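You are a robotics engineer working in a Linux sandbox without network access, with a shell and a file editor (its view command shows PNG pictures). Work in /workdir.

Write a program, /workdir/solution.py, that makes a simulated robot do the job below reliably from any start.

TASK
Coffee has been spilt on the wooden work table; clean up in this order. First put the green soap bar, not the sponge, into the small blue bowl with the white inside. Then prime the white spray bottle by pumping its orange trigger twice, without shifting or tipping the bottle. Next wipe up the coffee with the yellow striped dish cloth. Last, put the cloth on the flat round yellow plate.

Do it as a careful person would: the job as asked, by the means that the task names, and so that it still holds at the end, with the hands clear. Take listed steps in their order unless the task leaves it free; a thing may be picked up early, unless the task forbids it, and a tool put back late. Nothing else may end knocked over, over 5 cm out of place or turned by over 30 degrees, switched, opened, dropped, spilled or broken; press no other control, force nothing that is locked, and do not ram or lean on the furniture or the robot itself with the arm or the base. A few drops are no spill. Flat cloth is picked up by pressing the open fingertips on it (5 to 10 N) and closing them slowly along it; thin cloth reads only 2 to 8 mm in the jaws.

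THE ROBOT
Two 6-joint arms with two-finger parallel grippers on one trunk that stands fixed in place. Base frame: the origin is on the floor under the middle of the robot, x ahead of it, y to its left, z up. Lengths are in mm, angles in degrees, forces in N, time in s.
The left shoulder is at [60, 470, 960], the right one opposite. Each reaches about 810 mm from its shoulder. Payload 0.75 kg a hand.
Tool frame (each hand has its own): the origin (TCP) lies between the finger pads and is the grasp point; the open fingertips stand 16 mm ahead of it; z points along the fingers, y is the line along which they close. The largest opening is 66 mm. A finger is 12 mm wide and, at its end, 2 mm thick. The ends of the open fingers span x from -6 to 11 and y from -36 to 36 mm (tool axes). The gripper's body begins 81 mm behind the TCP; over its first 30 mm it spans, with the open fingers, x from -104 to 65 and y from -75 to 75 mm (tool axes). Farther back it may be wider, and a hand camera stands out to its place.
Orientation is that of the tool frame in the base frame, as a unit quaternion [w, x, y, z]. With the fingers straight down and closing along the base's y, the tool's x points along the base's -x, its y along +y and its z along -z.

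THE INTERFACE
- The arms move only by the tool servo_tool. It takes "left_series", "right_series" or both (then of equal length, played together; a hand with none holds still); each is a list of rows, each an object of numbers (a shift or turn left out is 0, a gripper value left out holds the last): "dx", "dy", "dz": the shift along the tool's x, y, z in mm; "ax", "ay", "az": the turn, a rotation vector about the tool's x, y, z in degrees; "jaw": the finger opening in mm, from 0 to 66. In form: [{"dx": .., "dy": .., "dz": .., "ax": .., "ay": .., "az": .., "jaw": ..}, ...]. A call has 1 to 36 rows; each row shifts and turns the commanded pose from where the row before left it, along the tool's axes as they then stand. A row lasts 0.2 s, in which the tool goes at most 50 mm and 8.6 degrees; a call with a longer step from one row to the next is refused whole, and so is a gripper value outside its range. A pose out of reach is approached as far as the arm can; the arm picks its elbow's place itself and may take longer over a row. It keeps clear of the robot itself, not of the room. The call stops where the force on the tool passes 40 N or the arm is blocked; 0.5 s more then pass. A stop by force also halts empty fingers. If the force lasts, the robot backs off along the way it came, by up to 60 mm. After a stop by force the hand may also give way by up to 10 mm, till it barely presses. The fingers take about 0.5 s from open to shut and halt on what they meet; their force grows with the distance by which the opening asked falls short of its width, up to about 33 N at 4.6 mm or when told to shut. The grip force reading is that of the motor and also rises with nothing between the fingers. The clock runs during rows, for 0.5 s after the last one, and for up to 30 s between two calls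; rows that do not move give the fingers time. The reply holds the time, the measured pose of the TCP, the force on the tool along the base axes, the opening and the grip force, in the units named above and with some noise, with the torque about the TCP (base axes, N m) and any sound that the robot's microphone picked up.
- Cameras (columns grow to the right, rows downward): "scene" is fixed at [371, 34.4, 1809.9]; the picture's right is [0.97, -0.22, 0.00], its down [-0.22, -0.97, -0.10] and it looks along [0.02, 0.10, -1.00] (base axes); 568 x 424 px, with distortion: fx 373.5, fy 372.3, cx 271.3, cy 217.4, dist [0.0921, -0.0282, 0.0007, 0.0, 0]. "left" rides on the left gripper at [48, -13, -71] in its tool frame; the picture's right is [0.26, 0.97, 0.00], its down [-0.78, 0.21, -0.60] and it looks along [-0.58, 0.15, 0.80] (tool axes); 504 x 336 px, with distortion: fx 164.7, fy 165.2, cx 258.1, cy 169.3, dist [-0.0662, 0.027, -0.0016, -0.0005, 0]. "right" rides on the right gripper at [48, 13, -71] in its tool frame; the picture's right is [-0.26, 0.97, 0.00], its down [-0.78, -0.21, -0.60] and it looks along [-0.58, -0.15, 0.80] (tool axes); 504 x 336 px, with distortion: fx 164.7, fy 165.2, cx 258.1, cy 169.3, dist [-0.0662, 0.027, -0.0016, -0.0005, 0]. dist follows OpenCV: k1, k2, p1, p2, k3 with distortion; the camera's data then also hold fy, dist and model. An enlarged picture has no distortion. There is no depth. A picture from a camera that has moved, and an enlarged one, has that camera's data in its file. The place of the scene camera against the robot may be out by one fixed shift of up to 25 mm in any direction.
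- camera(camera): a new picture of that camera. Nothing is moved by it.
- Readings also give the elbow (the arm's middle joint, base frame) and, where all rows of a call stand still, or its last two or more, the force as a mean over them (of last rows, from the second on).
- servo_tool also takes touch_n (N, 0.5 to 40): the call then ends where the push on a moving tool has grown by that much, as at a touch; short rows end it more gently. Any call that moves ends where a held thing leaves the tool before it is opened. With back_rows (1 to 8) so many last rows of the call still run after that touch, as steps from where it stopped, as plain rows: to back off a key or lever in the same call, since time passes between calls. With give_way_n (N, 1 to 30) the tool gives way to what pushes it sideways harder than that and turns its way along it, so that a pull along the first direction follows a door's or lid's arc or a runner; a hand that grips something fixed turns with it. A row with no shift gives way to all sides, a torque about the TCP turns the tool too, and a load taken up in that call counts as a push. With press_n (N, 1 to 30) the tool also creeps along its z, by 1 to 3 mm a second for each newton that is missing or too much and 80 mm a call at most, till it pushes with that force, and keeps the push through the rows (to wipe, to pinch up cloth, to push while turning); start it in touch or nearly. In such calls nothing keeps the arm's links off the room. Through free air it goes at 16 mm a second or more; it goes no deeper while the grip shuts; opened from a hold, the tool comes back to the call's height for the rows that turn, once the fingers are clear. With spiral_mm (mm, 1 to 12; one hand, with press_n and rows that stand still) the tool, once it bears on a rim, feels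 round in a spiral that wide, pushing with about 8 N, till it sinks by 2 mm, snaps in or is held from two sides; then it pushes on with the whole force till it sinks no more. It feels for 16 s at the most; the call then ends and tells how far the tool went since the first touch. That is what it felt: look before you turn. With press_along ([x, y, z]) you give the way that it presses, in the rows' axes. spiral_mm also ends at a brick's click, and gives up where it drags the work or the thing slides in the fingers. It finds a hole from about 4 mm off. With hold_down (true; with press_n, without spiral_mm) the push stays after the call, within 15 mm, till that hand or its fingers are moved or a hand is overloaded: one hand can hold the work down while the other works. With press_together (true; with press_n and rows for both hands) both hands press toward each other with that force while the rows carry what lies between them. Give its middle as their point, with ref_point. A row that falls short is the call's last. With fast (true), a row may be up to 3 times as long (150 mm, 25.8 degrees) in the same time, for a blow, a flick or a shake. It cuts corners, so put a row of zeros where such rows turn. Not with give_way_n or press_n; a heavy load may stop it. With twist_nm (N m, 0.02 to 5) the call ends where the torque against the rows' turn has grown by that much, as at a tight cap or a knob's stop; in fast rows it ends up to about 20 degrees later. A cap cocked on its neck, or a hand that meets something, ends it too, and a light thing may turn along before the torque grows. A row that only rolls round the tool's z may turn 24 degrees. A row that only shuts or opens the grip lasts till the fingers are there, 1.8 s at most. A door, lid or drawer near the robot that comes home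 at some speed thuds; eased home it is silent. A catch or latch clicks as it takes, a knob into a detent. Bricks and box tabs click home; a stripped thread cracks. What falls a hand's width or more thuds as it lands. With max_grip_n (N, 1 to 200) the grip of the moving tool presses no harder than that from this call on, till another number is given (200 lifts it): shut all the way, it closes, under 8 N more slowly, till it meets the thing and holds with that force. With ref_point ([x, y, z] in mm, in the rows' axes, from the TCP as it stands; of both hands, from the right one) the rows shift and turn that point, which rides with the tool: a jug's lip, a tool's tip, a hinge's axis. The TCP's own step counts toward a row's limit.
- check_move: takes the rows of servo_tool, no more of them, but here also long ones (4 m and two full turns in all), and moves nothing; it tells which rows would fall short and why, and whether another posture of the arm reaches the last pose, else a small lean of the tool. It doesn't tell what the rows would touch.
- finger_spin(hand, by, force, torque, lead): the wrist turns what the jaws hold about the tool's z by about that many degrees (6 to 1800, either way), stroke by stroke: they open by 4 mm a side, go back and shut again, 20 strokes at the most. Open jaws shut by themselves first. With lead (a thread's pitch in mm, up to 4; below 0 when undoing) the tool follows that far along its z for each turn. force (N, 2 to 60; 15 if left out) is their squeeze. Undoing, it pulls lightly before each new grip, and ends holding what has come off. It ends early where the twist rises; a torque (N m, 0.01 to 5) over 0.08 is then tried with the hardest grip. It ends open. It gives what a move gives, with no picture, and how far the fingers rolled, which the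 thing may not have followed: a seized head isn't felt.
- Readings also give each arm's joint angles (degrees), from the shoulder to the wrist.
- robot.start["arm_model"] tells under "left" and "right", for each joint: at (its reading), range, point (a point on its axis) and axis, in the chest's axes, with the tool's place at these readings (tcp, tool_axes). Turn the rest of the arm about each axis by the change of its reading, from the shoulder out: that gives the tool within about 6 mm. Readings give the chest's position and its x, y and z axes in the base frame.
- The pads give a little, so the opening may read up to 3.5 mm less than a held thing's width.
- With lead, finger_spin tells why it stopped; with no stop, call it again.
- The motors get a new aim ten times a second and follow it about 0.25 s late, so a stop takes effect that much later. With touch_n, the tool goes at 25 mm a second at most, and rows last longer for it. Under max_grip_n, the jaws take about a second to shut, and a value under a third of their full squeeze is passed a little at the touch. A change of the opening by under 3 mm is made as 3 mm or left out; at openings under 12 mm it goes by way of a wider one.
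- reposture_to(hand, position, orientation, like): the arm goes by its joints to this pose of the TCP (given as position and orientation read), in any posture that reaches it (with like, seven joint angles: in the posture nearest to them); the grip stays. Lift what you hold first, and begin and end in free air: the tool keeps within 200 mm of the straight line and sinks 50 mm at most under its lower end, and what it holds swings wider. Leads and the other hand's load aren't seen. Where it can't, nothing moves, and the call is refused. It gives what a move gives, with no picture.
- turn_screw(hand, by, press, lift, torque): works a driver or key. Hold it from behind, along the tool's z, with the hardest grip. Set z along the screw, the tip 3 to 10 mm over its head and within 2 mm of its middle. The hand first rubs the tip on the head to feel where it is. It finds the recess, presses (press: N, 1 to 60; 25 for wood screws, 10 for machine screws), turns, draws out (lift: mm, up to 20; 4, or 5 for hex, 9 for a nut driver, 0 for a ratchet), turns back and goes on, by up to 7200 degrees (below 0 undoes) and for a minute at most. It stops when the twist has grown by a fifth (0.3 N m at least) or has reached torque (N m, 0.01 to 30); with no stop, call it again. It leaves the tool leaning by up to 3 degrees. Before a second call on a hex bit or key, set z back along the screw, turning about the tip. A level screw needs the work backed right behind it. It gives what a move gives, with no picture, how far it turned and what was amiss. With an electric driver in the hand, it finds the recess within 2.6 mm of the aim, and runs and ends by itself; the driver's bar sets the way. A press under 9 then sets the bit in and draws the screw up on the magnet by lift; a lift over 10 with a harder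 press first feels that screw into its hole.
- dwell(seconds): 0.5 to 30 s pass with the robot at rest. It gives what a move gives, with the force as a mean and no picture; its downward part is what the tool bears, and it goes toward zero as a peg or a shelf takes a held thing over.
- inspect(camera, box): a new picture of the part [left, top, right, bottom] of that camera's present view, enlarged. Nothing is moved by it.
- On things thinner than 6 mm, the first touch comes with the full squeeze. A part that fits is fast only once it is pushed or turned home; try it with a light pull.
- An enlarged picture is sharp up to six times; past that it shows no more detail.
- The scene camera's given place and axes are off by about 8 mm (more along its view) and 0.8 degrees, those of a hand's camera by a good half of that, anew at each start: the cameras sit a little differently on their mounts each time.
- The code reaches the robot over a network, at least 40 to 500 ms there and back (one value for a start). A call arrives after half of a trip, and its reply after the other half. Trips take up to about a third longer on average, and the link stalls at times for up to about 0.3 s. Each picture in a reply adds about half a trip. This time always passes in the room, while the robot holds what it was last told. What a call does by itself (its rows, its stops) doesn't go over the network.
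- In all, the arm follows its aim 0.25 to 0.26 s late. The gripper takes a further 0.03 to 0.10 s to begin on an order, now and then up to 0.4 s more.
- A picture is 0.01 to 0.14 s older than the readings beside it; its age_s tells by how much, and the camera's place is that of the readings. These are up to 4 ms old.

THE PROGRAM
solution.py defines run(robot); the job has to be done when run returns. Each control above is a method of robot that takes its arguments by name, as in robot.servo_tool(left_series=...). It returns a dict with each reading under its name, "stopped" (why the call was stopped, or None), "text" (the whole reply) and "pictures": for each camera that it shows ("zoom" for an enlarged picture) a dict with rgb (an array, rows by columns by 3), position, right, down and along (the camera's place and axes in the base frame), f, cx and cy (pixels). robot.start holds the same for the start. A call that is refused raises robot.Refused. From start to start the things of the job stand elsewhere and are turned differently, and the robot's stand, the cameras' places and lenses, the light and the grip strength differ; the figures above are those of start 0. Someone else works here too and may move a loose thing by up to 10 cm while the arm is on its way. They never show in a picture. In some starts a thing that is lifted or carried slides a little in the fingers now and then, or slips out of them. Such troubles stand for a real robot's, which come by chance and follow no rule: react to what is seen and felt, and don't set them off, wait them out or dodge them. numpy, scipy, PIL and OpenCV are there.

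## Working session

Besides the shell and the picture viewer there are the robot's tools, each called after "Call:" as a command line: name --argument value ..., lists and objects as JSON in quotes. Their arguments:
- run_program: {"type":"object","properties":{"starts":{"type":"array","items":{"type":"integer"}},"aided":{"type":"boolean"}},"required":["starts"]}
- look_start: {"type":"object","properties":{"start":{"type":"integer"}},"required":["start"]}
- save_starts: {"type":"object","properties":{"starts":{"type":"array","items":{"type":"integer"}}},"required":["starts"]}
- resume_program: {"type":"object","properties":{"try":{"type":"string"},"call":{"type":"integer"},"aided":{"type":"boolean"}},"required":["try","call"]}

Start 0 reads:
t: 0.0
left_position: [347.5, 233.0, 1073.2]
left_orientation: [-0.004, 0.001, 1.0, 0.003]
left_wrist_force: [-0.2, -0.5, -0.5]
left_torque: [-0.02, 0.01, 0.04]
left_opening: 66.1
left_finger_force: 0.0
left_joint angles: [39.4, 3.0, 0.0, 83.8, 0.1, 93.8, 39.3]
left_elbow: [118.0, 422.1, 1256.0]
right_position: [285.5, -46.7, 1071.5]
right_orientation: [-0.005, -0.001, 1.0, -0.008]
right_wrist_force: [0.1, 0.2, -0.5]
right_torque: [0.01, 0.0, 0.03]
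right_opening: 66.1
right_finger_force: 0.0
right_joint angles: [61.9, 27.8, 0.0, 48.1, 0.1, 105.3, 61.8]
right_elbow: [150.9, -299.9, 1198.1]
chest position: [-0.2, 0.0, 960.0]
chest axes: [[1.0, 0.0, 0.0], [0.0, 1.0, 0.0], [0.0, 0.0, 1.0]]
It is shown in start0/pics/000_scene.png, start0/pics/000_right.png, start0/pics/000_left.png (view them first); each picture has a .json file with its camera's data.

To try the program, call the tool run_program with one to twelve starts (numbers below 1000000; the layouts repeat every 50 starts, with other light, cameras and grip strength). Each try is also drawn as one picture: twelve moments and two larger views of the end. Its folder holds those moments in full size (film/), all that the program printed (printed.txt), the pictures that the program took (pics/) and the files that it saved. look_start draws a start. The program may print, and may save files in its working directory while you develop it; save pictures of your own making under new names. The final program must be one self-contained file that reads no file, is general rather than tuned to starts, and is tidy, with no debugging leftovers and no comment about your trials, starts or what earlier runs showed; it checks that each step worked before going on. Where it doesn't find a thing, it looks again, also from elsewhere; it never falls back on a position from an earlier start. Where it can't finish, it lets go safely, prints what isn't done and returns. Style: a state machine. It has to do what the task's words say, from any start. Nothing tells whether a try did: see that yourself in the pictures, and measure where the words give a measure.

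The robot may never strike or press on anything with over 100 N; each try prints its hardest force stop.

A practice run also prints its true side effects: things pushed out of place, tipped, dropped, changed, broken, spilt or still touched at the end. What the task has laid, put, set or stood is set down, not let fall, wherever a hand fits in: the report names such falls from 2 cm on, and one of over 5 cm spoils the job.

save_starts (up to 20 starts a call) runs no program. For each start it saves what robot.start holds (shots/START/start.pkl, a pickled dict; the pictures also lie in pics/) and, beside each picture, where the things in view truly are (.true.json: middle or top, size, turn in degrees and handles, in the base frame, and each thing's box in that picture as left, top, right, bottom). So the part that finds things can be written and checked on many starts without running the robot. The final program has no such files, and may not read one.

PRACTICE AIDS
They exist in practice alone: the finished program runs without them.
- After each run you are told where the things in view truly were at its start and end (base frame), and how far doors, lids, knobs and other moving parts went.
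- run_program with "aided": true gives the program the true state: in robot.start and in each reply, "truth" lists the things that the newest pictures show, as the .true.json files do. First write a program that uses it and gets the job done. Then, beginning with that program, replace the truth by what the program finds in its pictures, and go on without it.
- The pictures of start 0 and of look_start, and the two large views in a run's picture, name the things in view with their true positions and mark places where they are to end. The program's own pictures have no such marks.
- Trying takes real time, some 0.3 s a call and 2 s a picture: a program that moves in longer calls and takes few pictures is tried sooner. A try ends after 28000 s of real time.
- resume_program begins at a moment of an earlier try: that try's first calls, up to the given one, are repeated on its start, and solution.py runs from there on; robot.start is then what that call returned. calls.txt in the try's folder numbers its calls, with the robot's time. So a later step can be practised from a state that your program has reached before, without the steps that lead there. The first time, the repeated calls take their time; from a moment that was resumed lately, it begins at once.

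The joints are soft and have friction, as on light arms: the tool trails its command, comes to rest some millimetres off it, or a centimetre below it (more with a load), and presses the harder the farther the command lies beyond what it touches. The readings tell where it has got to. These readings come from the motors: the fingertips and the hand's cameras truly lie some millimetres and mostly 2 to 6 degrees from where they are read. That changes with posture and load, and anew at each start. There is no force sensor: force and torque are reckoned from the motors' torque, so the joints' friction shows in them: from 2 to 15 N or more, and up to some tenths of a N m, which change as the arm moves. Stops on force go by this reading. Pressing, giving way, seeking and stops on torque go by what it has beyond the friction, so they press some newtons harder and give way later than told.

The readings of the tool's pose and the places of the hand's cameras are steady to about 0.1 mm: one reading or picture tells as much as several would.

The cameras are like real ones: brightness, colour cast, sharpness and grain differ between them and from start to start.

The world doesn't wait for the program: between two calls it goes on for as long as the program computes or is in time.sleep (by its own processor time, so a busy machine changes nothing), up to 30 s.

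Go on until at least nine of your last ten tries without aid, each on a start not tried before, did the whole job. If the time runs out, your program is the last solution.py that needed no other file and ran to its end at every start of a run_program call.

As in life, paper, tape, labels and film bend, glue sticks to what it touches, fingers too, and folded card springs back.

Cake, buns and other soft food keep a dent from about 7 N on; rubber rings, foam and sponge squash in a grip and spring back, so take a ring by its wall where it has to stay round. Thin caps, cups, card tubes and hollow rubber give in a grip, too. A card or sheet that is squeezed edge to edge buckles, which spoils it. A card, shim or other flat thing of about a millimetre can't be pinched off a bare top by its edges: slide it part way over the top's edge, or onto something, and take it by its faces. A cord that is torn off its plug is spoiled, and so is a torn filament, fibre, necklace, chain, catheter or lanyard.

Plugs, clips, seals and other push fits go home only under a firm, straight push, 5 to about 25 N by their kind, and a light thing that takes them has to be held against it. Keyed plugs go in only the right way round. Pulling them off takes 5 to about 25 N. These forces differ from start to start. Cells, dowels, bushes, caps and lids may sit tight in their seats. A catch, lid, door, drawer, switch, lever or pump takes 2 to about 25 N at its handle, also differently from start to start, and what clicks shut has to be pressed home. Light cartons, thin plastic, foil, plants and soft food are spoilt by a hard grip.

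```bash
cd /workdir; ls -laR . | head -50; cat start0/pics/*.json; nproc; python3 -c "import numpy, scipy, cv2, sys; print(sys.version, numpy.__version__, scipy.__version__, cv2.__version__)"
```

```text
.:
total 16
drwxr-xr-x  4 agent agent 4096 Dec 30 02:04 .
drwxr-xr-x 22 root  root  4096 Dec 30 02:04 ..
drwxr-xr-x  2 agent agent 4096 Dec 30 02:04 pics
drwxr-xr-x  3 agent agent 4096 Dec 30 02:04 start0

./pics:
total 8
drwxr-xr-x 2 agent agent 4096 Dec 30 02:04 .
drwxr-xr-x 4 agent agent 4096 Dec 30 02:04 ..

./start0:
total 12
drwxr-xr-x 3 agent agent 4096 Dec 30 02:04 .
drwxr-xr-x 4 agent agent 4096 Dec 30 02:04 ..
drwxr-xr-x 2 agent agent 4096 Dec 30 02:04 pics

./start0/pics:
total 960
drwxr-xr-x 2 agent agent   4096 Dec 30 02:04 .
drwxr-xr-x 3 agent agent   4096 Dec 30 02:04 ..
-rw-r--r-- 1 agent agent    272 Jan  1  1970 000_left.json
-rw-r--r-- 1 agent agent 285672 Jan  1  1970 000_left.png
-rw-r--r-- 1 agent agent    274 Jan  1  1970 000_right.json
-rw-r--r-- 1 agent agent 270820 Jan  1  1970 000_right.png
-rw-r--r-- 1 agent agent    270 Jan  1  1970 000_scene.json
-rw-r--r-- 1 agent agent 401102 Jan  1  1970 000_scene.png
{"position": [299.5, 220.1, 1143.8], "right": [-0.2541, 0.9672, 0.0086], "down": [0.7814, 0.2, 0.5911], "along": [0.5699, 0.1568, -0.8065], "f": 164.7, "cx": 258.1, "cy": 169.3, "fy": 165.2, "dist": [-0.0662, 0.027, -0.0016, -0.0005, 0], "model": "radial", "age_s": 0.029}{"position": [238.2, -32.5, 1142.9], "right": [0.2546, 0.967, -0.0168], "down": [0.782, -0.1955, 0.5918], "along": [0.569, -0.1637, -0.8059], "f": 164.7, "cx": 258.1, "cy": 169.3, "fy": 165.2, "dist": [-0.0662, 0.027, -0.0016, -0.0005, 0], "model": "radial", "age_s": 0.024}{"position": [371.0, 34.4, 1809.9], "right": [0.9745, -0.2245, 0.0], "down": [-0.2234, -0.9697, -0.0984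], "along": [0.0221, 0.0959, -0.9951], "f": 373.5, "cx": 271.3, "cy": 217.4, "fy": 372.3, "dist": [0.0921, -0.0282, 0.0007, 0.0, 0], "model": "radial", "age_s": 0.108}2
3.13.15 (main, Aug  5 2026, 12:25:43) [GCC 15.3.0] 2.3.5 1.16.1 4.12.0
```

View /workdir/start0/pics/000_scene.png

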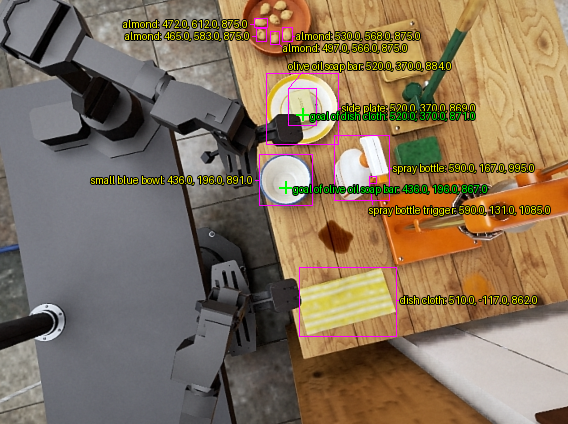

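View /workdir/start0/pics/000_right.png

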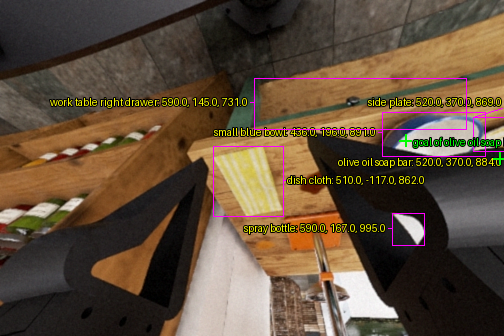

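View /workdir/start0/pics/000_left.png

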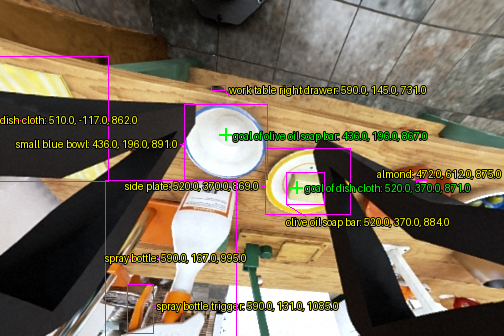

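Call:
save_starts --starts '[0,1,2,3,4,5,6,7,8,9,10,11,12,13,14,15,16,17,18,19]'

```text
shots/0: start.pkl, pics/000_scene.true.json, pics/000_right.true.json, pics/000_left.true.json
shots/1: start.pkl, pics/000_scene.true.json, pics/000_right.true.json, pics/000_left.true.json
shots/2: start.pkl, pics/000_scene.true.json, pics/000_right.true.json, pics/000_left.true.json
shots/3: start.pkl, pics/000_scene.true.json, pics/000_right.true.json, pics/000_left.true.json
shots/4: start.pkl, pics/000_scene.true.json, pics/000_right.true.json, pics/000_left.true.json
shots/5: start.pkl, pics/000_scene.true.json, pics/000_right.true.json, pics/000_left.true.json
shots/6: start.pkl, pics/000_scene.true.json, pics/000_right.true.json, pics/000_left.true.json
shots/7: start.pkl, pics/000_scene.true.json, pics/000_right.true.json, pics/000_left.true.json
shots/8: start.pkl, pics/000_scene.true.json, pics/000_right.true.json, pics/000_left.true.json
shots/9: start.pkl, pics/000_scene.true.json, pics/000_right.true.json, pics/000_left.true.json
shots/10: start.pkl, pics/000_scene.true.json, pics/000_right.true.json, pics/000_left.true.json
shots/11: start.pkl, pics/000_scene.true.json, pics/000_right.true.json, pics/000_left.true.json
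shots/12: start.pkl, pics/000_scene.true.json, pics/000_right.true.json, pics/000_left.true.json
shots/13: start.pkl, pics/000_scene.true.json, pics/000_right.true.json, pics/000_left.true.json
shots/14: start.pkl, pics/000_scene.true.json, pics/000_right.true.json, pics/000_left.true.json
shots/15: start.pkl, pics/000_scene.true.json, pics/000_right.true.json, pics/000_left.true.json
shots/16: start.pkl, pics/000_scene.true.json, pics/000_right.true.json, pics/000_left.true.json
shots/17: start.pkl, pics/000_scene.true.json, pics/000_right.true.json, pics/000_left.true.json
shots/18: start.pkl, pics/000_scene.true.json, pics/000_right.true.json, pics/000_left.true.json
shots/19: start.pkl, pics/000_scene.true.json, pics/000_right.true.json, pics/000_left.true.json
```

Call:
look_start --start 1

```text
t: 0.0
left_position: [267.3, 768.1, 1090.8]
left_orientation: [-0.006, 0.0, 1.0, -0.009]
left_wrist_force: [-0.4, -0.4, 0.1]
left_torque: [0.02, -0.03, 0.01]
left_opening: 66.1
left_finger_force: 0.0
left_joint angles: [-55.2, 1.9, 0.0, 81.9, -0.1, 97.5, -55.2]
left_elbow: [100.2, 527.0, 1258.1]
right_position: [283.1, -60.4, 1072.0]
right_orientation: [-0.004, -0.001, 1.0, -0.005]
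right_wrist_force: [-0.6, -0.5, 0.0]
right_torque: [0.03, 0.04, 0.01]
right_opening: 66.1
right_finger_force: 0.0
right_joint angles: [61.4, 23.7, 0.0, 54.6, 0.1, 102.4, 61.3]
right_elbow: [143.7, -316.0, 1211.2]
chest position: [-0.0, 0.1, 960.0]
chest axes: [[1.0, -0.0002, 0.0], [0.0002, 1.0, 0.0], [0.0, 0.0, 1.0]]
pictures: runs/002_start1/pics/000_scene.png, runs/002_start1/pics/000_right.png, runs/002_start1/pics/000_left.png
```

```bash
cd /workdir; cat shots/0/pics/000_scene.true.json; echo; python3 -c "
import pickle
d=pickle.load(open('shots/0/start.pkl','rb'))
for k,v in d.items():
    if k=='pictures':
        for c,p in v.items(): print(c,{a:(b if a!='rgb' else b.shape) for a,b in p.items()})
    else: print(k,repr(v))
"; ls shots/0/pics
```

```text
{"time_s": 0.0, "things": [{"name": "olive oil soap bar", "centre": [520.0, 370.0, 884.0], "size": [80.0, 55.0, 32.0], "yaw": -90.0, "tilt": 0, "foot_top_z": [868.0, 900.0], "box": [288, 88, 316, 125]}, {"name": "grater bowl", "top": [436.0, 196.0, 867.0], "size": [50.0, 50.0], "yaw": 9.0}, {"name": "spray bottle trigger", "centre": [590.0, 131.0, 1085.0], "handles": [[590.0, 124.0, 1080.0]], "moves": "turns", "axis": [1.0, 0.0, 0.0], "pivot": [590.0, 135.0, 1108.0], "now": -0.0, "shut_open": [0.0, 20.0], "box": [369, 176, 376, 183]}, {"name": "dish cloth", "centre": [510.0, -117.0, 862.0], "corners": [[622.0, -171.0, 861.0], [616.0, -61.0, 861.0], [398.0, -67.0, 861.0], [402.0, -177.0, 861.0]], "top_z": 872.0, "own_corners": [[398.0, -67.0, 861.0], [399.0, -68.0, 863.0], [614.0, -63.0, 863.0], [616.0, -61.0, 861.0]], "lies_open": 0.54, "box": [299, 267, 396, 336]}, {"name": "side plate", "centre": [520.0, 370.0, 869.0], "size": [180.0, 180.0, 19.0], "yaw": -90.0, "tilt": 0, "foot_top_z": [860.0, 879.0], "box":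 [266, 73, 338, 144]}, {"name": "small blue bowl", "centre": [436.0, 196.0, 891.0], "size": [124.0, 118.0, 61.0], "yaw": 9.0, "tilt": 0, "foot_top_z": [860.0, 921.0], "box": [259, 154, 312, 205]}, {"name": "spray bottle", "centre": [590.0, 167.0, 995.0], "size": [111.0, 58.0, 270.0], "yaw": 90.0, "tilt": 0, "foot_top_z": [860.0, 1130.0], "box": [334, 135, 389, 200]}, {"name": "almond", "centre": [497.0, 566.0, 875.0], "size": [35.0, 23.0, 16.0], "yaw": 64.0, "tilt": 6, "foot_top_z": [866.0, 884.0], "box": [270, 31, 279, 44]}, {"name": "almond", "centre": [465.0, 583.0, 875.0], "size": [34.0, 22.0, 16.0], "yaw": 95.0, "tilt": 6, "foot_top_z": [866.0, 884.0], "box": [256, 28, 266, 41]}, {"name": "work table right drawer", "centre": [590.0, 145.0, 731.0], "handles": [[396.0, 145.0, 746.0]], "moves": "slides", "axis": [-1.0, 0.0, 0.0], "now": 0.0, "shut_open": [0.0, 340.0]}, {"name": "almond", "centre": [530.0, 568.0, 875.0], "size": [36.0, 23.0, 16.0], "yaw": 74.0, "tilt": 6, "foot_top_z": [866.0, 884.0], "box": [282, 27, 292, 41]}, {"name": "almond", "centre": [472.0, 612.0, 875.0], "size": [34.0, 22.0, 16.0], "yaw": -21.0, "tilt": 6, "foot_top_z": [866.0, 884.0], "box": [254, 18, 267, 27]}]}
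stopped None
text 't: 0.0\nleft_position: [347.5, 233.0, 1073.2]\nleft_orientation: [-0.004, 0.001, 1.0, 0.003]\nleft_wrist_force: [-0.2, -0.5, -0.5]\nleft_torque: [-0.02, 0.01, 0.04]\nleft_opening: 66.1\nleft_finger_force: 0.0\nleft_joint angles: [39.4, 3.0, 0.0, 83.8, 0.1, 93.8, 39.3]\nleft_elbow: [118.0, 422.1, 1256.0]\nright_position: [285.5, -46.7, 1071.5]\nright_orientation: [-0.005, -0.001, 1.0, -0.008]\nright_wrist_force: [0.1, 0.2, -0.5]\nright_torque: [0.01, 0.0, 0.03]\nright_opening: 66.1\nright_finger_force: 0.0\nright_joint angles: [61.9, 27.8, 0.0, 48.1, 0.1, 105.3, 61.8]\nright_elbow: [150.9, -299.9, 1198.1]\nchest position: [-0.2, 0.0, 960.0]\nchest axes: [[1.0, 0.0, 0.0], [0.0, 1.0, 0.0], [0.0, 0.0, 1.0]]'
t 0.0
left_position [347.5, 233.0, 1073.2]
left_orientation [-0.004, 0.001, 1.0, 0.003]
left_wrist_force [-0.2, -0.5, -0.5]
left_torque [-0.02, 0.01, 0.04]
left_opening 66.1
left_finger_force 0.0
left_joint angles [39.4, 3.0, 0.0, 83.8, 0.1, 93.8, 39.3]
left_elbow [118.0, 422.1, 1256.0]
right_position [285.5, -46.7, 1071.5]
right_orientation [-0.005, -0.001, 1.0, -0.008]
right_wrist_force [0.1, 0.2, -0.5]
right_torque [0.01, 0.0, 0.03]
right_opening 66.1
right_finger_force 0.0
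right_joint angles [61.9, 27.8, 0.0, 48.1, 0.1, 105.3, 61.8]
right_elbow [150.9, -299.9, 1198.1]
chest position [-0.2, 0.0, 960.0]
chest axes [[1.0, 0.0, 0.0], [0.0, 1.0, 0.0], [0.0, 0.0, 1.0]]
scene {'position': array([ 371. ,   34.4, 1809.9]), 'right': array([ 0.9745, -0.2245,  0.    ]), 'down': array([-0.2234, -0.9697, -0.0984]), 'along': array([ 0.0221,  0.0959, -0.9951]), 'f': 373.5, 'cx': 271.3, 'cy': 217.4, 'fy': 372.3, 'dist': array([ 0.0921, -0.0282,  0.0007,  0.    ,  0.    ]), 'model': 'radial', 'age_s': 0.108, 'rgb': (424, 568, 3)}
right {'position': array([ 238.2,  -32.5, 1142.9]), 'right': array([ 0.2546,  0.967 , -0.0168]), 'down': array([ 0.782 , -0.1955,  0.5918]), 'along': array([ 0.569 , -0.1637, -0.8059]), 'f': 164.7, 'cx': 258.1, 'cy': 169.3, 'fy': 165.2, 'dist': array([-0.0662,  0.027 , -0.0016, -0.0005,  0.    ]), 'model': 'radial', 'age_s': 0.024, 'rgb': (336, 504, 3)}
left {'position': array([ 299.5,  220.1, 1143.8]), 'right': array([-0.2541,  0.9672,  0.0086]), 'down': array([0.7814, 0.2   , 0.5911]), 'along': array([ 0.5699,  0.1568, -0.8065]), 'f': 164.7, 'cx': 258.1, 'cy': 169.3, 'fy': 165.2, 'dist': array([-0.0662,  0.027 , -0.0016, -0.0005,  0.    ]), 'model': 'radial', 'age_s': 0.029, 'rgb': (336, 504, 3)}
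arm_model {'left': {'at': [39.44, 3.04, 0.0, 83.8, 0.09, 93.82, 39.29], 'range': [[-175.0, 175.0], [-104.0, 70.0], [0.0, 0.0], [2.0, 178.0], [-175.0, 175.0], [-105.0, 126.0], [-175.0, 175.0]], 'point': [[60.0, 470.0, -48.0], [60.0, 470.0, 0.0], [60.0, 470.0, 0.0], [118.2, 422.1, 296.4], [272.4, 295.2, 307.4], [349.5, 231.8, 312.9], [348.5, 232.5, 208.2]], 'axis': [[0.0, 0.0, -1.0], [0.6353, 0.7722, 0.0], [0.0, 0.0, 0.0], [0.6353, 0.7722, 0.0], [-0.7711, 0.6344, -0.0551], [0.6354, 0.7722, -0.0015], [0.0098, -0.0062, 0.9999]], 'slides': [False, False, False, False, False, False, False], 'tcp': [347.6, 233.0, 113.2], 'tool_axes': [[-1.0, 0.0019, 0.009], [0.002, 1.0, 0.0061], [-0.009, 0.0062, -0.9999]]}, 'right': {'at': [61.92, 27.76, 0.0, 48.06, 0.14, 105.25, 61.82], 'range': [[-175.0, 175.0], [-104.0, 70.0], [0.0, 0.0], [2.0, 178.0], [-175.0, 175.0], [-105.0, 126.0], [-175.0, 175.0]], 'point': [[60.0, -470.0, -48.1], [60.0, -470.0, 0.0], [60.0, -470.0, 0.0], [150.6, -300.2, 237.7], [241.8, -129.1, 286.7], [287.5, -43.6, 311.2], [286.3, -45.2, 206.5]], 'axis': [[0.0, 0.0, 1.0], [-0.8823, 0.4707, 0.0], [0.0, 0.0, 0.0], [-0.8823, 0.4707, 0.0], [0.4564, 0.8554, 0.245], [-0.8826, 0.4702, 0.0024], [-0.0109, -0.0154, -0.9998]], 'slides': [False, False, False, False, False, False, False], 'tcp': [285.4, -46.7, 111.5], 'tool_axes': [[-0.9999, -0.0015, 0.0101], [-0.0017, 0.9999, -0.0154], [-0.0101, -0.0154, -0.9998]]}}
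000_left.json
000_left.png
000_left.true.json
000_right.json
000_right.png
000_right.true.json
000_scene.json
000_scene.png
000_scene.true.json
```

Call:
save_starts --starts '[20,21,22,23,24,25,26,27,28,29,30,31,32,33,34,35,36,37,38,39]'

```text
shots/20: start.pkl, pics/000_scene.true.json, pics/000_right.true.json, pics/000_left.true.json
shots/21: start.pkl, pics/000_scene.true.json, pics/000_right.true.json, pics/000_left.true.json
shots/22: start.pkl, pics/000_scene.true.json, pics/000_right.true.json, pics/000_left.true.json
shots/23: start.pkl, pics/000_scene.true.json, pics/000_right.true.json, pics/000_left.true.json
shots/24: start.pkl, pics/000_scene.true.json, pics/000_right.true.json, pics/000_left.true.json
shots/25: start.pkl, pics/000_scene.true.json, pics/000_right.true.json, pics/000_left.true.json
shots/26: start.pkl, pics/000_scene.true.json, pics/000_right.true.json, pics/000_left.true.json
shots/27: start.pkl, pics/000_scene.true.json, pics/000_right.true.json, pics/000_left.true.json
shots/28: start.pkl, pics/000_scene.true.json, pics/000_right.true.json, pics/000_left.true.json
shots/29: start.pkl, pics/000_scene.true.json, pics/000_right.true.json, pics/000_left.true.json
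shots/30: start.pkl, pics/000_scene.true.json, pics/000_right.true.json, pics/000_left.true.json
shots/31: start.pkl, pics/000_scene.true.json, pics/000_right.true.json, pics/000_left.true.json
shots/32: start.pkl, pics/000_scene.true.json, pics/000_right.true.json, pics/000_left.true.json
shots/33: start.pkl, pics/000_scene.true.json, pics/000_right.true.json, pics/000_left.true.json
shots/34: start.pkl, pics/000_scene.true.json, pics/000_right.true.json, pics/000_left.true.json
shots/35: start.pkl, pics/000_scene.true.json, pics/000_right.true.json, pics/000_left.true.json
shots/36: start.pkl, pics/000_scene.true.json, pics/000_right.true.json, pics/000_left.true.json
shots/37: start.pkl, pics/000_scene.true.json, pics/000_right.true.json, pics/000_left.true.json
shots/38: start.pkl, pics/000_scene.true.json, pics/000_right.true.json, pics/000_left.true.json
shots/39: start.pkl, pics/000_scene.true.json, pics/000_right.true.json, pics/000_left.true.json
```

View /workdir/runs/002_start1/pics/000_scene.png

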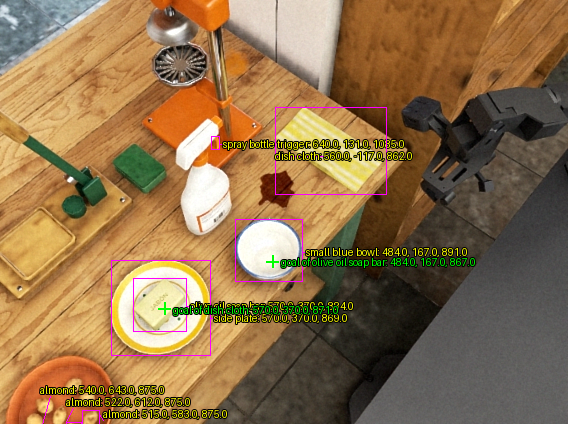

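```bash
cd /workdir; mkdir -p dev; cat > dev/tab.py <<'E'
import json,pickle,numpy as np
for s in range(40):
    T={}
    for c in ['scene','left','right']:
        for t in json.load(open(f'shots/{s}/pics/000_{c}.true.json'))['things']:
            T.setdefault(t['name'],t)
    d=pickle.load(open(f'shots/{s}/start.pkl','rb'))
    def f(n):
        t=T.get(n)
        if not t: return 'None'
        return f"{[int(x) for x in t['centre']]} {t.get('yaw','')}"
    print(s,'soap',f('olive oil soap bar'),'plate',f('side plate'),'bowl',f('small blue bowl'),'bot',f('spray bottle'),'cloth',f('dish cloth'),'drw',f('work table right drawer'))
print()
for s in range(40):
    T={}
    for c in ['scene','left','right']:
        for t in json.load(open(f'shots/{s}/pics/000_{c}.true.json'))['things']:
            T.setdefault(t['name'],t)
    d=pickle.load(open(f'shots/{s}/start.pkl','rb'))
    p=d['pictures']['scene']
    print(s,p['position'],p['along'],p['f'],p['rgb'].shape,d['left_position'],d['right_position'],d['chest position'],d['arm_model']['left']['point'][1], [n for n in T if n not in ('almond','olive oil soap bar','side plate','small blue bowl','spray bottle','dish cloth','work table right drawer','spray bottle trigger','grater bowl')])
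E
python3 dev/tab.py
python3 - <<'E'
import pickle,numpy as np,cv2
for k in range(0,40,12):
    ims=[]
    for s in range(k,k+12):
        if s<40:
            im=pickle.load(open(f'/workdir/shots/{s}/start.pkl','rb'))['pictures']['scene']['rgb'][:,:,::-1].copy()
            im=cv2.resize(im,(568,424))
            cv2.putText(im,str(s),(5,25),0,0.9,(0,0,255),2)
        else: im=np.zeros((424,568,3),np.uint8)
        ims.append(im)
    cv2.imwrite(f'/workdir/dev/mont{k}.png',np.vstack([np.hstack(ims[i*3:i*3+3]) for i in range(4)]))
E
```

```text
0 soap [520, 370, 884] -90.0 plate [520, 370, 869] -90.0 bowl [436, 196, 891] 9.0 bot [590, 167, 995] 90.0 cloth [510, -117, 862]  drw [590, 145, 731] 
1 soap [570, 370, 884] -90.0 plate [570, 370, 869] -90.0 bowl [484, 167, 891] 94.0 bot None cloth [560, -117, 862]  drw None
2 soap [520, 320, 884] -90.0 plate [520, 320, 869] -90.0 bowl [429, 152, 891] 0.0 bot None cloth [510, -167, 862]  drw None
3 soap [470, 320, 884] -90.0 plate [470, 320, 869] -90.0 bowl [410, 131, 891] 172.0 bot [540, 117, 995] 90.0 cloth [460, -167, 862]  drw None
4 soap [570, 320, 884] -90.0 plate [570, 320, 869] -90.0 bowl [478, 98, 891] 179.0 bot None cloth [560, -167, 862]  drw None
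5 soap [470, 270, 884] -90.0 plate [470, 270, 869] -90.0 bowl [422, 89, 891] -9.0 bot None cloth [460, -217, 862]  drw None
6 soap [520, 320, 884] -90.0 plate [520, 320, 869] -90.0 bowl [440, 121, 891] 103.0 bot None cloth [510, -167, 862]  drw None
7 soap [520, 320, 884] -90.0 plate [520, 320, 869] -90.0 bowl [433, 139, 891] -75.0 bot [590, 117, 995] 90.0 cloth [510, -167, 862]  drw None
8 soap [470, 270, 884] -90.0 plate [470, 270, 869] -90.0 bowl [409, 58, 891] -173.0 bot [540, 67, 995] 90.0 cloth [460, -217, 862]  drw [540, 45, 731] 
9 soap [520, 270, 884] -90.0 plate [520, 270, 869] -90.0 bowl [441, 77, 891] -104.0 bot [590, 67, 995] 90.0 cloth [510, -217, 862]  drw None
10 soap [520, 370, 884] -90.0 plate [520, 370, 869] -90.0 bowl [474, 161, 891] -11.0 bot [590, 167, 995] 90.0 cloth [510, -117, 862]  drw None
11 soap [470, 370, 884] -90.0 plate [470, 370, 869] -90.0 bowl [416, 172, 891] -116.0 bot [540, 167, 995] 90.0 cloth [460, -117, 862]  drw None
12 soap [470, 270, 884] -90.0 plate [470, 270, 869] -90.0 bowl [397, 47, 891] -180.0 bot [540, 67, 995] 90.0 cloth [460, -217, 862]  drw None
13 soap [470, 320, 884] -90.0 plate [470, 320, 869] -90.0 bowl [416, 121, 891] 94.0 bot [540, 117, 995] 90.0 cloth [460, -167, 862]  drw None
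14 soap [470, 320, 884] -90.0 plate [470, 320, 869] -90.0 bowl [379, 121, 891] 178.0 bot [540, 117, 995] 90.0 cloth [460, -167, 862]  drw [540, 95, 731] 
15 soap [470, 370, 884] -90.0 plate [470, 370, 869] -90.0 bowl [413, 183, 891] -152.0 bot [540, 167, 995] 90.0 cloth [460, -117, 862]  drw [540, 145, 731] 
16 soap [470, 320, 884] -90.0 plate [470, 320, 869] -90.0 bowl [397, 114, 891] -76.0 bot [540, 117, 995] 90.0 cloth [460, -167, 862]  drw None
17 soap [520, 320, 884] -90.0 plate [520, 320, 869] -90.0 bowl [431, 127, 891] -169.0 bot None cloth [510, -167, 862]  drw None
18 soap [470, 370, 884] -90.0 plate [470, 370, 869] -90.0 bowl [423, 189, 891] 6.0 bot [540, 167, 995] 90.0 cloth [460, -117, 862]  drw [540, 145, 731] 
19 soap [520, 370, 884] -90.0 plate [520, 370, 869] -90.0 bowl [437, 176, 891] -95.0 bot [590, 167, 995] 90.0 cloth [510, -117, 862]  drw None
20 soap [520, 320, 884] -90.0 plate [520, 320, 869] -90.0 bowl [428, 145, 891] 85.0 bot [590, 117, 995] 90.0 cloth [510, -167, 862]  drw [590, 95, 731] 
21 soap [470, 370, 884] -90.0 plate [470, 370, 869] -90.0 bowl [406, 169, 891] 20.0 bot [540, 167, 995] 90.0 cloth [460, -117, 862]  drw None
22 soap [470, 370, 884] -90.0 plate [470, 370, 869] -90.0 bowl [408, 204, 891] 89.0 bot [540, 167, 995] 90.0 cloth [460, -117, 862]  drw None
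23 soap [470, 320, 884] -90.0 plate [470, 320, 869] -90.0 bowl [383, 116, 891] 75.0 bot [540, 117, 995] 90.0 cloth [460, -167, 862]  drw [540, 95, 731] 
24 soap [520, 320, 884] -90.0 plate [520, 320, 869] -90.0 bowl [462, 145, 891] 95.0 bot None cloth [510, -167, 862]  drw None
25 soap [520, 320, 884] -90.0 plate [520, 320, 869] -90.0 bowl [426, 91, 891] -179.0 bot None cloth [510, -167, 862]  drw None
26 soap [470, 320, 884] -90.0 plate [470, 320, 869] -90.0 bowl None bot None cloth [460, -167, 862]  drw None
27 soap [520, 320, 884] -90.0 plate [520, 320, 869] -90.0 bowl None bot None cloth [510, -167, 862]  drw None
28 soap [470, 270, 884] -90.0 plate [470, 270, 869] -90.0 bowl [387, 56, 891] 172.0 bot [540, 67, 995] 90.0 cloth [460, -217, 862]  drw [540, 45, 731] 
29 soap [470, 320, 884] -90.0 plate [470, 320, 869] -90.0 bowl [377, 119, 891] 95.0 bot None cloth [460, -167, 862]  drw None
30 soap [520, 320, 884] -90.0 plate [520, 320, 869] -90.0 bowl [460, 127, 891] 122.0 bot [590, 117, 995] 90.0 cloth [510, -167, 862]  drw None
31 soap [520, 320, 884] -90.0 plate [520, 320, 869] -90.0 bowl [469, 142, 891] -7.0 bot None cloth [510, -167, 862]  drw None
32 soap [570, 270, 884] -90.0 plate [570, 270, 869] -90.0 bowl [479, 58, 891] -7.0 bot None cloth [560, -217, 862]  drw None
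33 soap [570, 370, 884] -90.0 plate [570, 370, 869] -90.0 bowl [487, 193, 891] -5.0 bot [640, 167, 995] 90.0 cloth [560, -117, 862]  drw None
34 soap [520, 370, 884] -90.0 plate [520, 370, 869] -90.0 bowl [438, 169, 891] -73.0 bot [590, 167, 995] 90.0 cloth [510, -117, 862]  drw None
35 soap [520, 370, 884] -90.0 plate [520, 370, 869] -90.0 bowl [464, 174, 891] 173.0 bot [590, 167, 995] 90.0 cloth [510, -117, 862]  drw None
36 soap [520, 370, 884] -90.0 plate [520, 370, 869] -90.0 bowl [440, 176, 891] 52.0 bot [590, 167, 995] 90.0 cloth [510, -117, 862]  drw None
37 soap [570, 370, 884] -90.0 plate [570, 370, 869] -90.0 bowl [490, 162, 891] 3.0 bot None cloth [560, -117, 862]  drw None
38 soap [520, 320, 884] -90.0 plate [520, 320, 869] -90.0 bowl [468, 126, 891] 162.0 bot [590, 117, 995] 90.0 cloth [510, -167, 862]  drw [590, 95, 731] 
39 soap [520, 320, 884] -90.0 plate [520, 320, 869] -90.0 bowl None bot None cloth [510, -167, 862]  drw None

0 [ 371.    34.4 1809.9] [ 0.0221  0.0959 -0.9951] 373.5 (424, 568, 3) [347.5, 233.0, 1073.2] [285.5, -46.7, 1071.5] [-0.2, 0.0, 960.0] [60.0, 470.0, 0.0] []
1 [ 187.7  489.5 1902.9] [ 0.3063 -0.3499 -0.8853] 574.1 (424, 568, 3) [267.3, 768.1, 1090.8] [283.1, -60.4, 1072.0] [-0.0, 0.1, 960.0] [60.0, 470.0, 0.0] ['green olive', 'olive dish']
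2 [ 198.5  202.  1941.6] [ 0.2342 -0.1004 -0.967 ] 574.1 (424, 568, 3) [285.5, 756.5, 1059.2] [286.3, -48.1, 1071.5] [-0.0, -0.0, 960.0] [60.0, 470.0, 0.0] ['green olive', 'olive dish']
3 [ 393.6  -33.5 1799.4] [-0.0347  0.131  -0.9908] 465.2 (424, 568, 3) [290.8, 202.7, 1124.7] [283.9, -57.6, 1071.7] [0.1, -0.0, 959.9] [60.0, 470.0, 0.0] []
4 [ 407.5  317.8 1956.6] [ 0.0348 -0.2389 -0.9704] 518.3 (424, 568, 3) [294.2, 748.1, 1061.7] [283.2, -63.6, 1071.4] [-0.0, -0.0, 959.9] [60.0, 470.0, 0.0] ['green olive', 'olive dish', 'bean beaker']
5 [ 228.1  103.1 1952.5] [ 0.1612 -0.0573 -0.9853] 574.1 (424, 568, 3) [311.5, 733.7, 1059.7] [279.0, -77.3, 1071.7] [-0.0, -0.1, 960.1] [60.0, 470.0, 0.0] ['green olive', 'olive dish', 'bean beaker']
6 [ 150.1  351.2 1924.3] [ 0.326  -0.2489 -0.912 ] 574.1 (424, 568, 3) [289.2, 753.9, 1060.6] [279.0, -77.8, 1071.5] [-0.0, -0.1, 960.0] [60.0, 470.0, 0.0] ['green olive', 'olive dish']
7 [ 379.3 -144.5 1768.3] [ 0.0138  0.282  -0.9593] 403.8 (424, 568, 3) [313.3, 166.4, 1114.5] [279.3, -78.3, 1110.0] [-0.0, 0.0, 960.1] [60.0, 470.0, 0.0] []
8 [ 296.4  102.1 1795.4] [ 0.1368 -0.0419 -0.9897] 537.4 (424, 568, 3) [308.0, 175.7, 1103.7] [280.2, -74.7, 1072.2] [-0.0, -0.1, 960.0] [60.0, 470.0, 0.0] ['almond dish', 'almond cracker lever']
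9 [ 152.3  193.3 1864.7] [ 0.2719 -0.2466 -0.9302] 547.1 (424, 568, 3) [310.4, 170.8, 1073.0] [118.7, -362.7, 893.4] [0.1, 0.1, 959.9] [60.0, 470.0, 0.0] ['almond dish', 'tomato jar']
10 [ 341.4  210.5 1811.7] [ 0.1527 -0.0638 -0.9862] 574.1 (424, 568, 3) [334.4, 251.7, 1104.1] [285.4, -54.1, 1070.9] [0.2, 0.2, 960.0] [60.0, 470.0, 0.0] []
11 [ 290.8  105.2 1816.3] [ 1.442e-01 -9.000e-04 -9.895e-01] 535.1 (424, 568, 3) [395.9, 374.4, 1073.2] [288.3, -31.2, 1071.7] [-0.0, -0.1, 960.0] [60.0, 470.0, 0.0] ['almond dish']
12 [ -17.4 -112.9 2068.9] [ 0.3759  0.1258 -0.9181] 574.1 (424, 568, 3) [269.1, 108.5, 1092.8] [263.4, -121.9, 1106.7] [0.1, 0.0, 960.0] [60.0, 470.0, 0.0] []
13 [ 326.7  194.5 1804.1] [ 0.0709 -0.1588 -0.9848] 453.6 (424, 568, 3) [335.2, 251.1, 1073.5] [281.0, -71.3, 1071.2] [0.2, 0.1, 959.9] [60.0, 470.0, 0.0] ['almond dish', 'almond cracker lever']
14 [ 322.3  -81.4 1788.3] [ 0.0247  0.2474 -0.9686] 462.1 (424, 568, 3) [314.5, 163.4, 1072.7] [274.5, -92.2, 1071.8] [0.1, 0.0, 959.9] [60.0, 470.0, 0.0] ['almond cracker lever']
15 [ 312.   114.3 1818.3] [ 0.1228 -0.0062 -0.9924] 513.6 (424, 568, 3) [280.3, 216.7, 1125.3] [290.1, -13.5, 1069.9] [0.1, 0.2, 960.0] [60.0, 470.0, 0.0] []
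16 [ 344.9  201.5 1800.5] [ 0.0107 -0.1543 -0.988 ] 437.7 (424, 568, 3) [377.8, 274.5, 1072.7] [273.8, -95.3, 1071.9] [-0.1, 0.0, 960.0] [60.0, 470.0, 0.0] ['almond dish', 'almond cracker lever']
17 [  99.7  372.1 1909.4] [ 0.3646 -0.2754 -0.8895] 574.1 (424, 568, 3) [288.3, 754.7, 1061.8] [280.6, -71.9, 1071.7] [0.0, -0.1, 960.2] [60.0, 470.0, 0.0] ['green olive', 'olive dish']
18 [ 233.7  -34.9 1791.9] [ 0.2653  0.2567 -0.9294] 574.1 (424, 568, 3) [357.1, 336.4, 1073.1] [284.1, -57.5, 1071.5] [-0.1, 0.0, 959.9] [60.0, 470.0, 0.0] ['almond dish', 'almond cracker lever', 'sponge']
19 [  98.7  469.2 2071.9] [ 0.3005 -0.29   -0.9086] 574.1 (424, 568, 3) [286.5, 209.1, 1128.0] [282.8, -61.9, 1071.1] [0.1, -0.1, 960.0] [60.0, 470.0, 0.0] []
20 [ 359.4  140.8 1805.8] [ 0.0807 -0.1198 -0.9895] 485.7 (424, 568, 3) [352.1, 226.5, 1072.5] [280.4, -72.7, 1071.0] [-0.1, 0.2, 960.0] [60.0, 470.0, 0.0] ['almond dish', 'almond cracker lever']
21 [ 310.   185.  1815.2] [ 0.0877 -0.0281 -0.9958] 574.1 (424, 568, 3) [271.2, 227.9, 1163.5] [289.1, -25.0, 1071.2] [-0.1, -0.0, 960.0] [60.0, 470.0, 0.0] []
22 [ 252.3 -128.8 1766.8] [ 0.1911  0.3722 -0.9082] 505.3 (424, 568, 3) [432.9, 396.7, 1072.8] [284.1, -57.8, 1071.4] [0.1, -0.0, 960.0] [60.0, 470.0, 0.0] ['almond dish', 'almond cracker lever']
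23 [ 199.3 -138.4 2123.9] [ 0.2068  0.1967 -0.9584] 574.1 (424, 568, 3) [306.8, 177.8, 1073.3] [280.9, -71.2, 1071.9] [-0.1, 0.1, 959.9] [60.0, 470.0, 0.0] ['almond cracker lever', 'almond dish']
24 [ 334.2   11.6 1929.6] [ 0.0827  0.051  -0.9953] 532.1 (424, 568, 3) [287.1, 755.3, 1061.1] [283.8, -56.8, 1071.6] [0.1, 0.0, 959.9] [60.0, 470.0, 0.0] ['green olive', 'olive dish']
25 [ 344.9  100.  1941. ] [ 0.0673 -0.0409 -0.9969] 574.1 (424, 568, 3) [292.3, 751.0, 1062.0] [278.0, -84.3, 1103.5] [0.1, -0.1, 959.9] [60.0, 470.0, 0.0] ['green olive', 'olive dish']
26 [  48.8  355.1 1914. ] [ 0.3239 -0.3014 -0.8968] 574.1 (424, 568, 3) [281.6, 758.7, 1064.6] [276.8, -86.6, 1096.8] [-0.1, -0.0, 960.0] [60.0, 470.0, 0.0] ['green olive', 'olive dish', 'bean beaker']
27 [ 167.1  161.9 1929.1] [ 0.2967 -0.0711 -0.9523] 574.1 (424, 568, 3) [287.7, 755.0, 1058.7] [275.5, -92.0, 1110.5] [-0.3, -0.0, 959.9] [60.0, 470.0, 0.0] ['green olive', 'olive dish', 'bean beaker']
28 [  45.7   83.9 2105.8] [ 0.2903 -0.0647 -0.9547] 574.1 (424, 568, 3) [317.0, 157.8, 1072.8] [275.8, -89.4, 1114.6] [0.1, -0.2, 960.2] [60.0, 470.0, 0.0] ['almond dish', 'almond cracker lever']
29 [ 157.5  -60.2 1885.9] [ 0.2757  0.1578 -0.9482] 574.1 (424, 568, 3) [284.6, 756.9, 1061.2] [273.0, -97.0, 1072.2] [0.2, 0.1, 960.0] [60.0, 470.0, 0.0] ['green olive', 'olive dish']
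30 [ 263.2  131.7 1793.1] [ 0.2185 -0.0343 -0.9752] 574.1 (424, 568, 3) [290.8, 201.7, 1109.4] [285.8, -50.6, 1071.4] [0.0, -0.1, 959.7] [60.0, 470.0, 0.0] []
31 [ 169.7  181.8 1933.2] [ 0.2943 -0.0893 -0.9515] 574.1 (424, 568, 3) [287.2, 755.2, 1061.0] [284.8, -54.0, 1071.8] [0.0, 0.0, 960.1] [60.0, 470.0, 0.0] ['green olive', 'olive dish']
32 [ 391.3  315.9 1959.9] [ 0.0505 -0.2822 -0.958 ] 522.4 (424, 568, 3) [317.2, 728.4, 1061.6] [263.4, -121.2, 1072.8] [0.0, -0.1, 960.1] [60.0, 470.0, 0.0] ['green olive', 'olive dish', 'bean beaker', 'almond dish']
33 [ 349.   216.6 1948.4] [ 0.1285 -0.1279 -0.9834] 574.1 (424, 568, 3) [211.9, 692.1, 1126.4] [288.5, -31.6, 1071.2] [0.0, 0.0, 960.0] [60.0, 470.0, 0.0] ['green olive', 'almond dish']
34 [ 340.1  -31.3 1795. ] [ 0.0938  0.1685 -0.9812] 367.7 (424, 568, 3) [273.9, 224.9, 1153.7] [283.2, -61.1, 1071.7] [-0.0, 0.0, 960.0] [60.0, 470.0, 0.0] []
35 [ 310.   120.4 1810.2] [ 0.1416 -0.0265 -0.9896] 522.3 (424, 568, 3) [310.3, 281.1, 1124.2] [284.1, -58.3, 1071.0] [0.0, -0.1, 960.1] [60.0, 470.0, 0.0] ['almond dish']
36 [ 442.4   20.1 1806.6] [-0.0538  0.0979 -0.9937] 489.1 (424, 568, 3) [383.7, 344.1, 1105.2] [284.3, -57.4, 1071.0] [-0.0, -0.1, 960.1] [60.0, 470.0, 0.0] ['almond dish', 'almond cracker lever']
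37 [ 250.   428.5 1937.8] [ 0.2132 -0.3154 -0.9247] 571.8 (424, 568, 3) [268.9, 768.8, 1060.7] [287.9, -32.1, 1070.7] [-0.0, -0.1, 960.1] [60.0, 470.0, 0.0] ['green olive', 'olive dish']
38 [ 312.3 -153.2 1760.7] [ 0.1326  0.2786 -0.9512] 377.1 (424, 568, 3) [351.0, 228.5, 1073.1] [280.2, -73.3, 1071.3] [-0.1, 0.1, 960.2] [60.0, 470.0, 0.0] ['almond dish']
39 [ 334.8  117.2 1957.7] [ 0.0798 -0.063  -0.9948] 574.1 (424, 568, 3) [286.9, 755.1, 1063.3] [281.9, -65.9, 1071.3] [-0.1, 0.0, 960.1] [60.0, 470.0, 0.0] ['green olive', 'olive dish', 'bean beaker']
```

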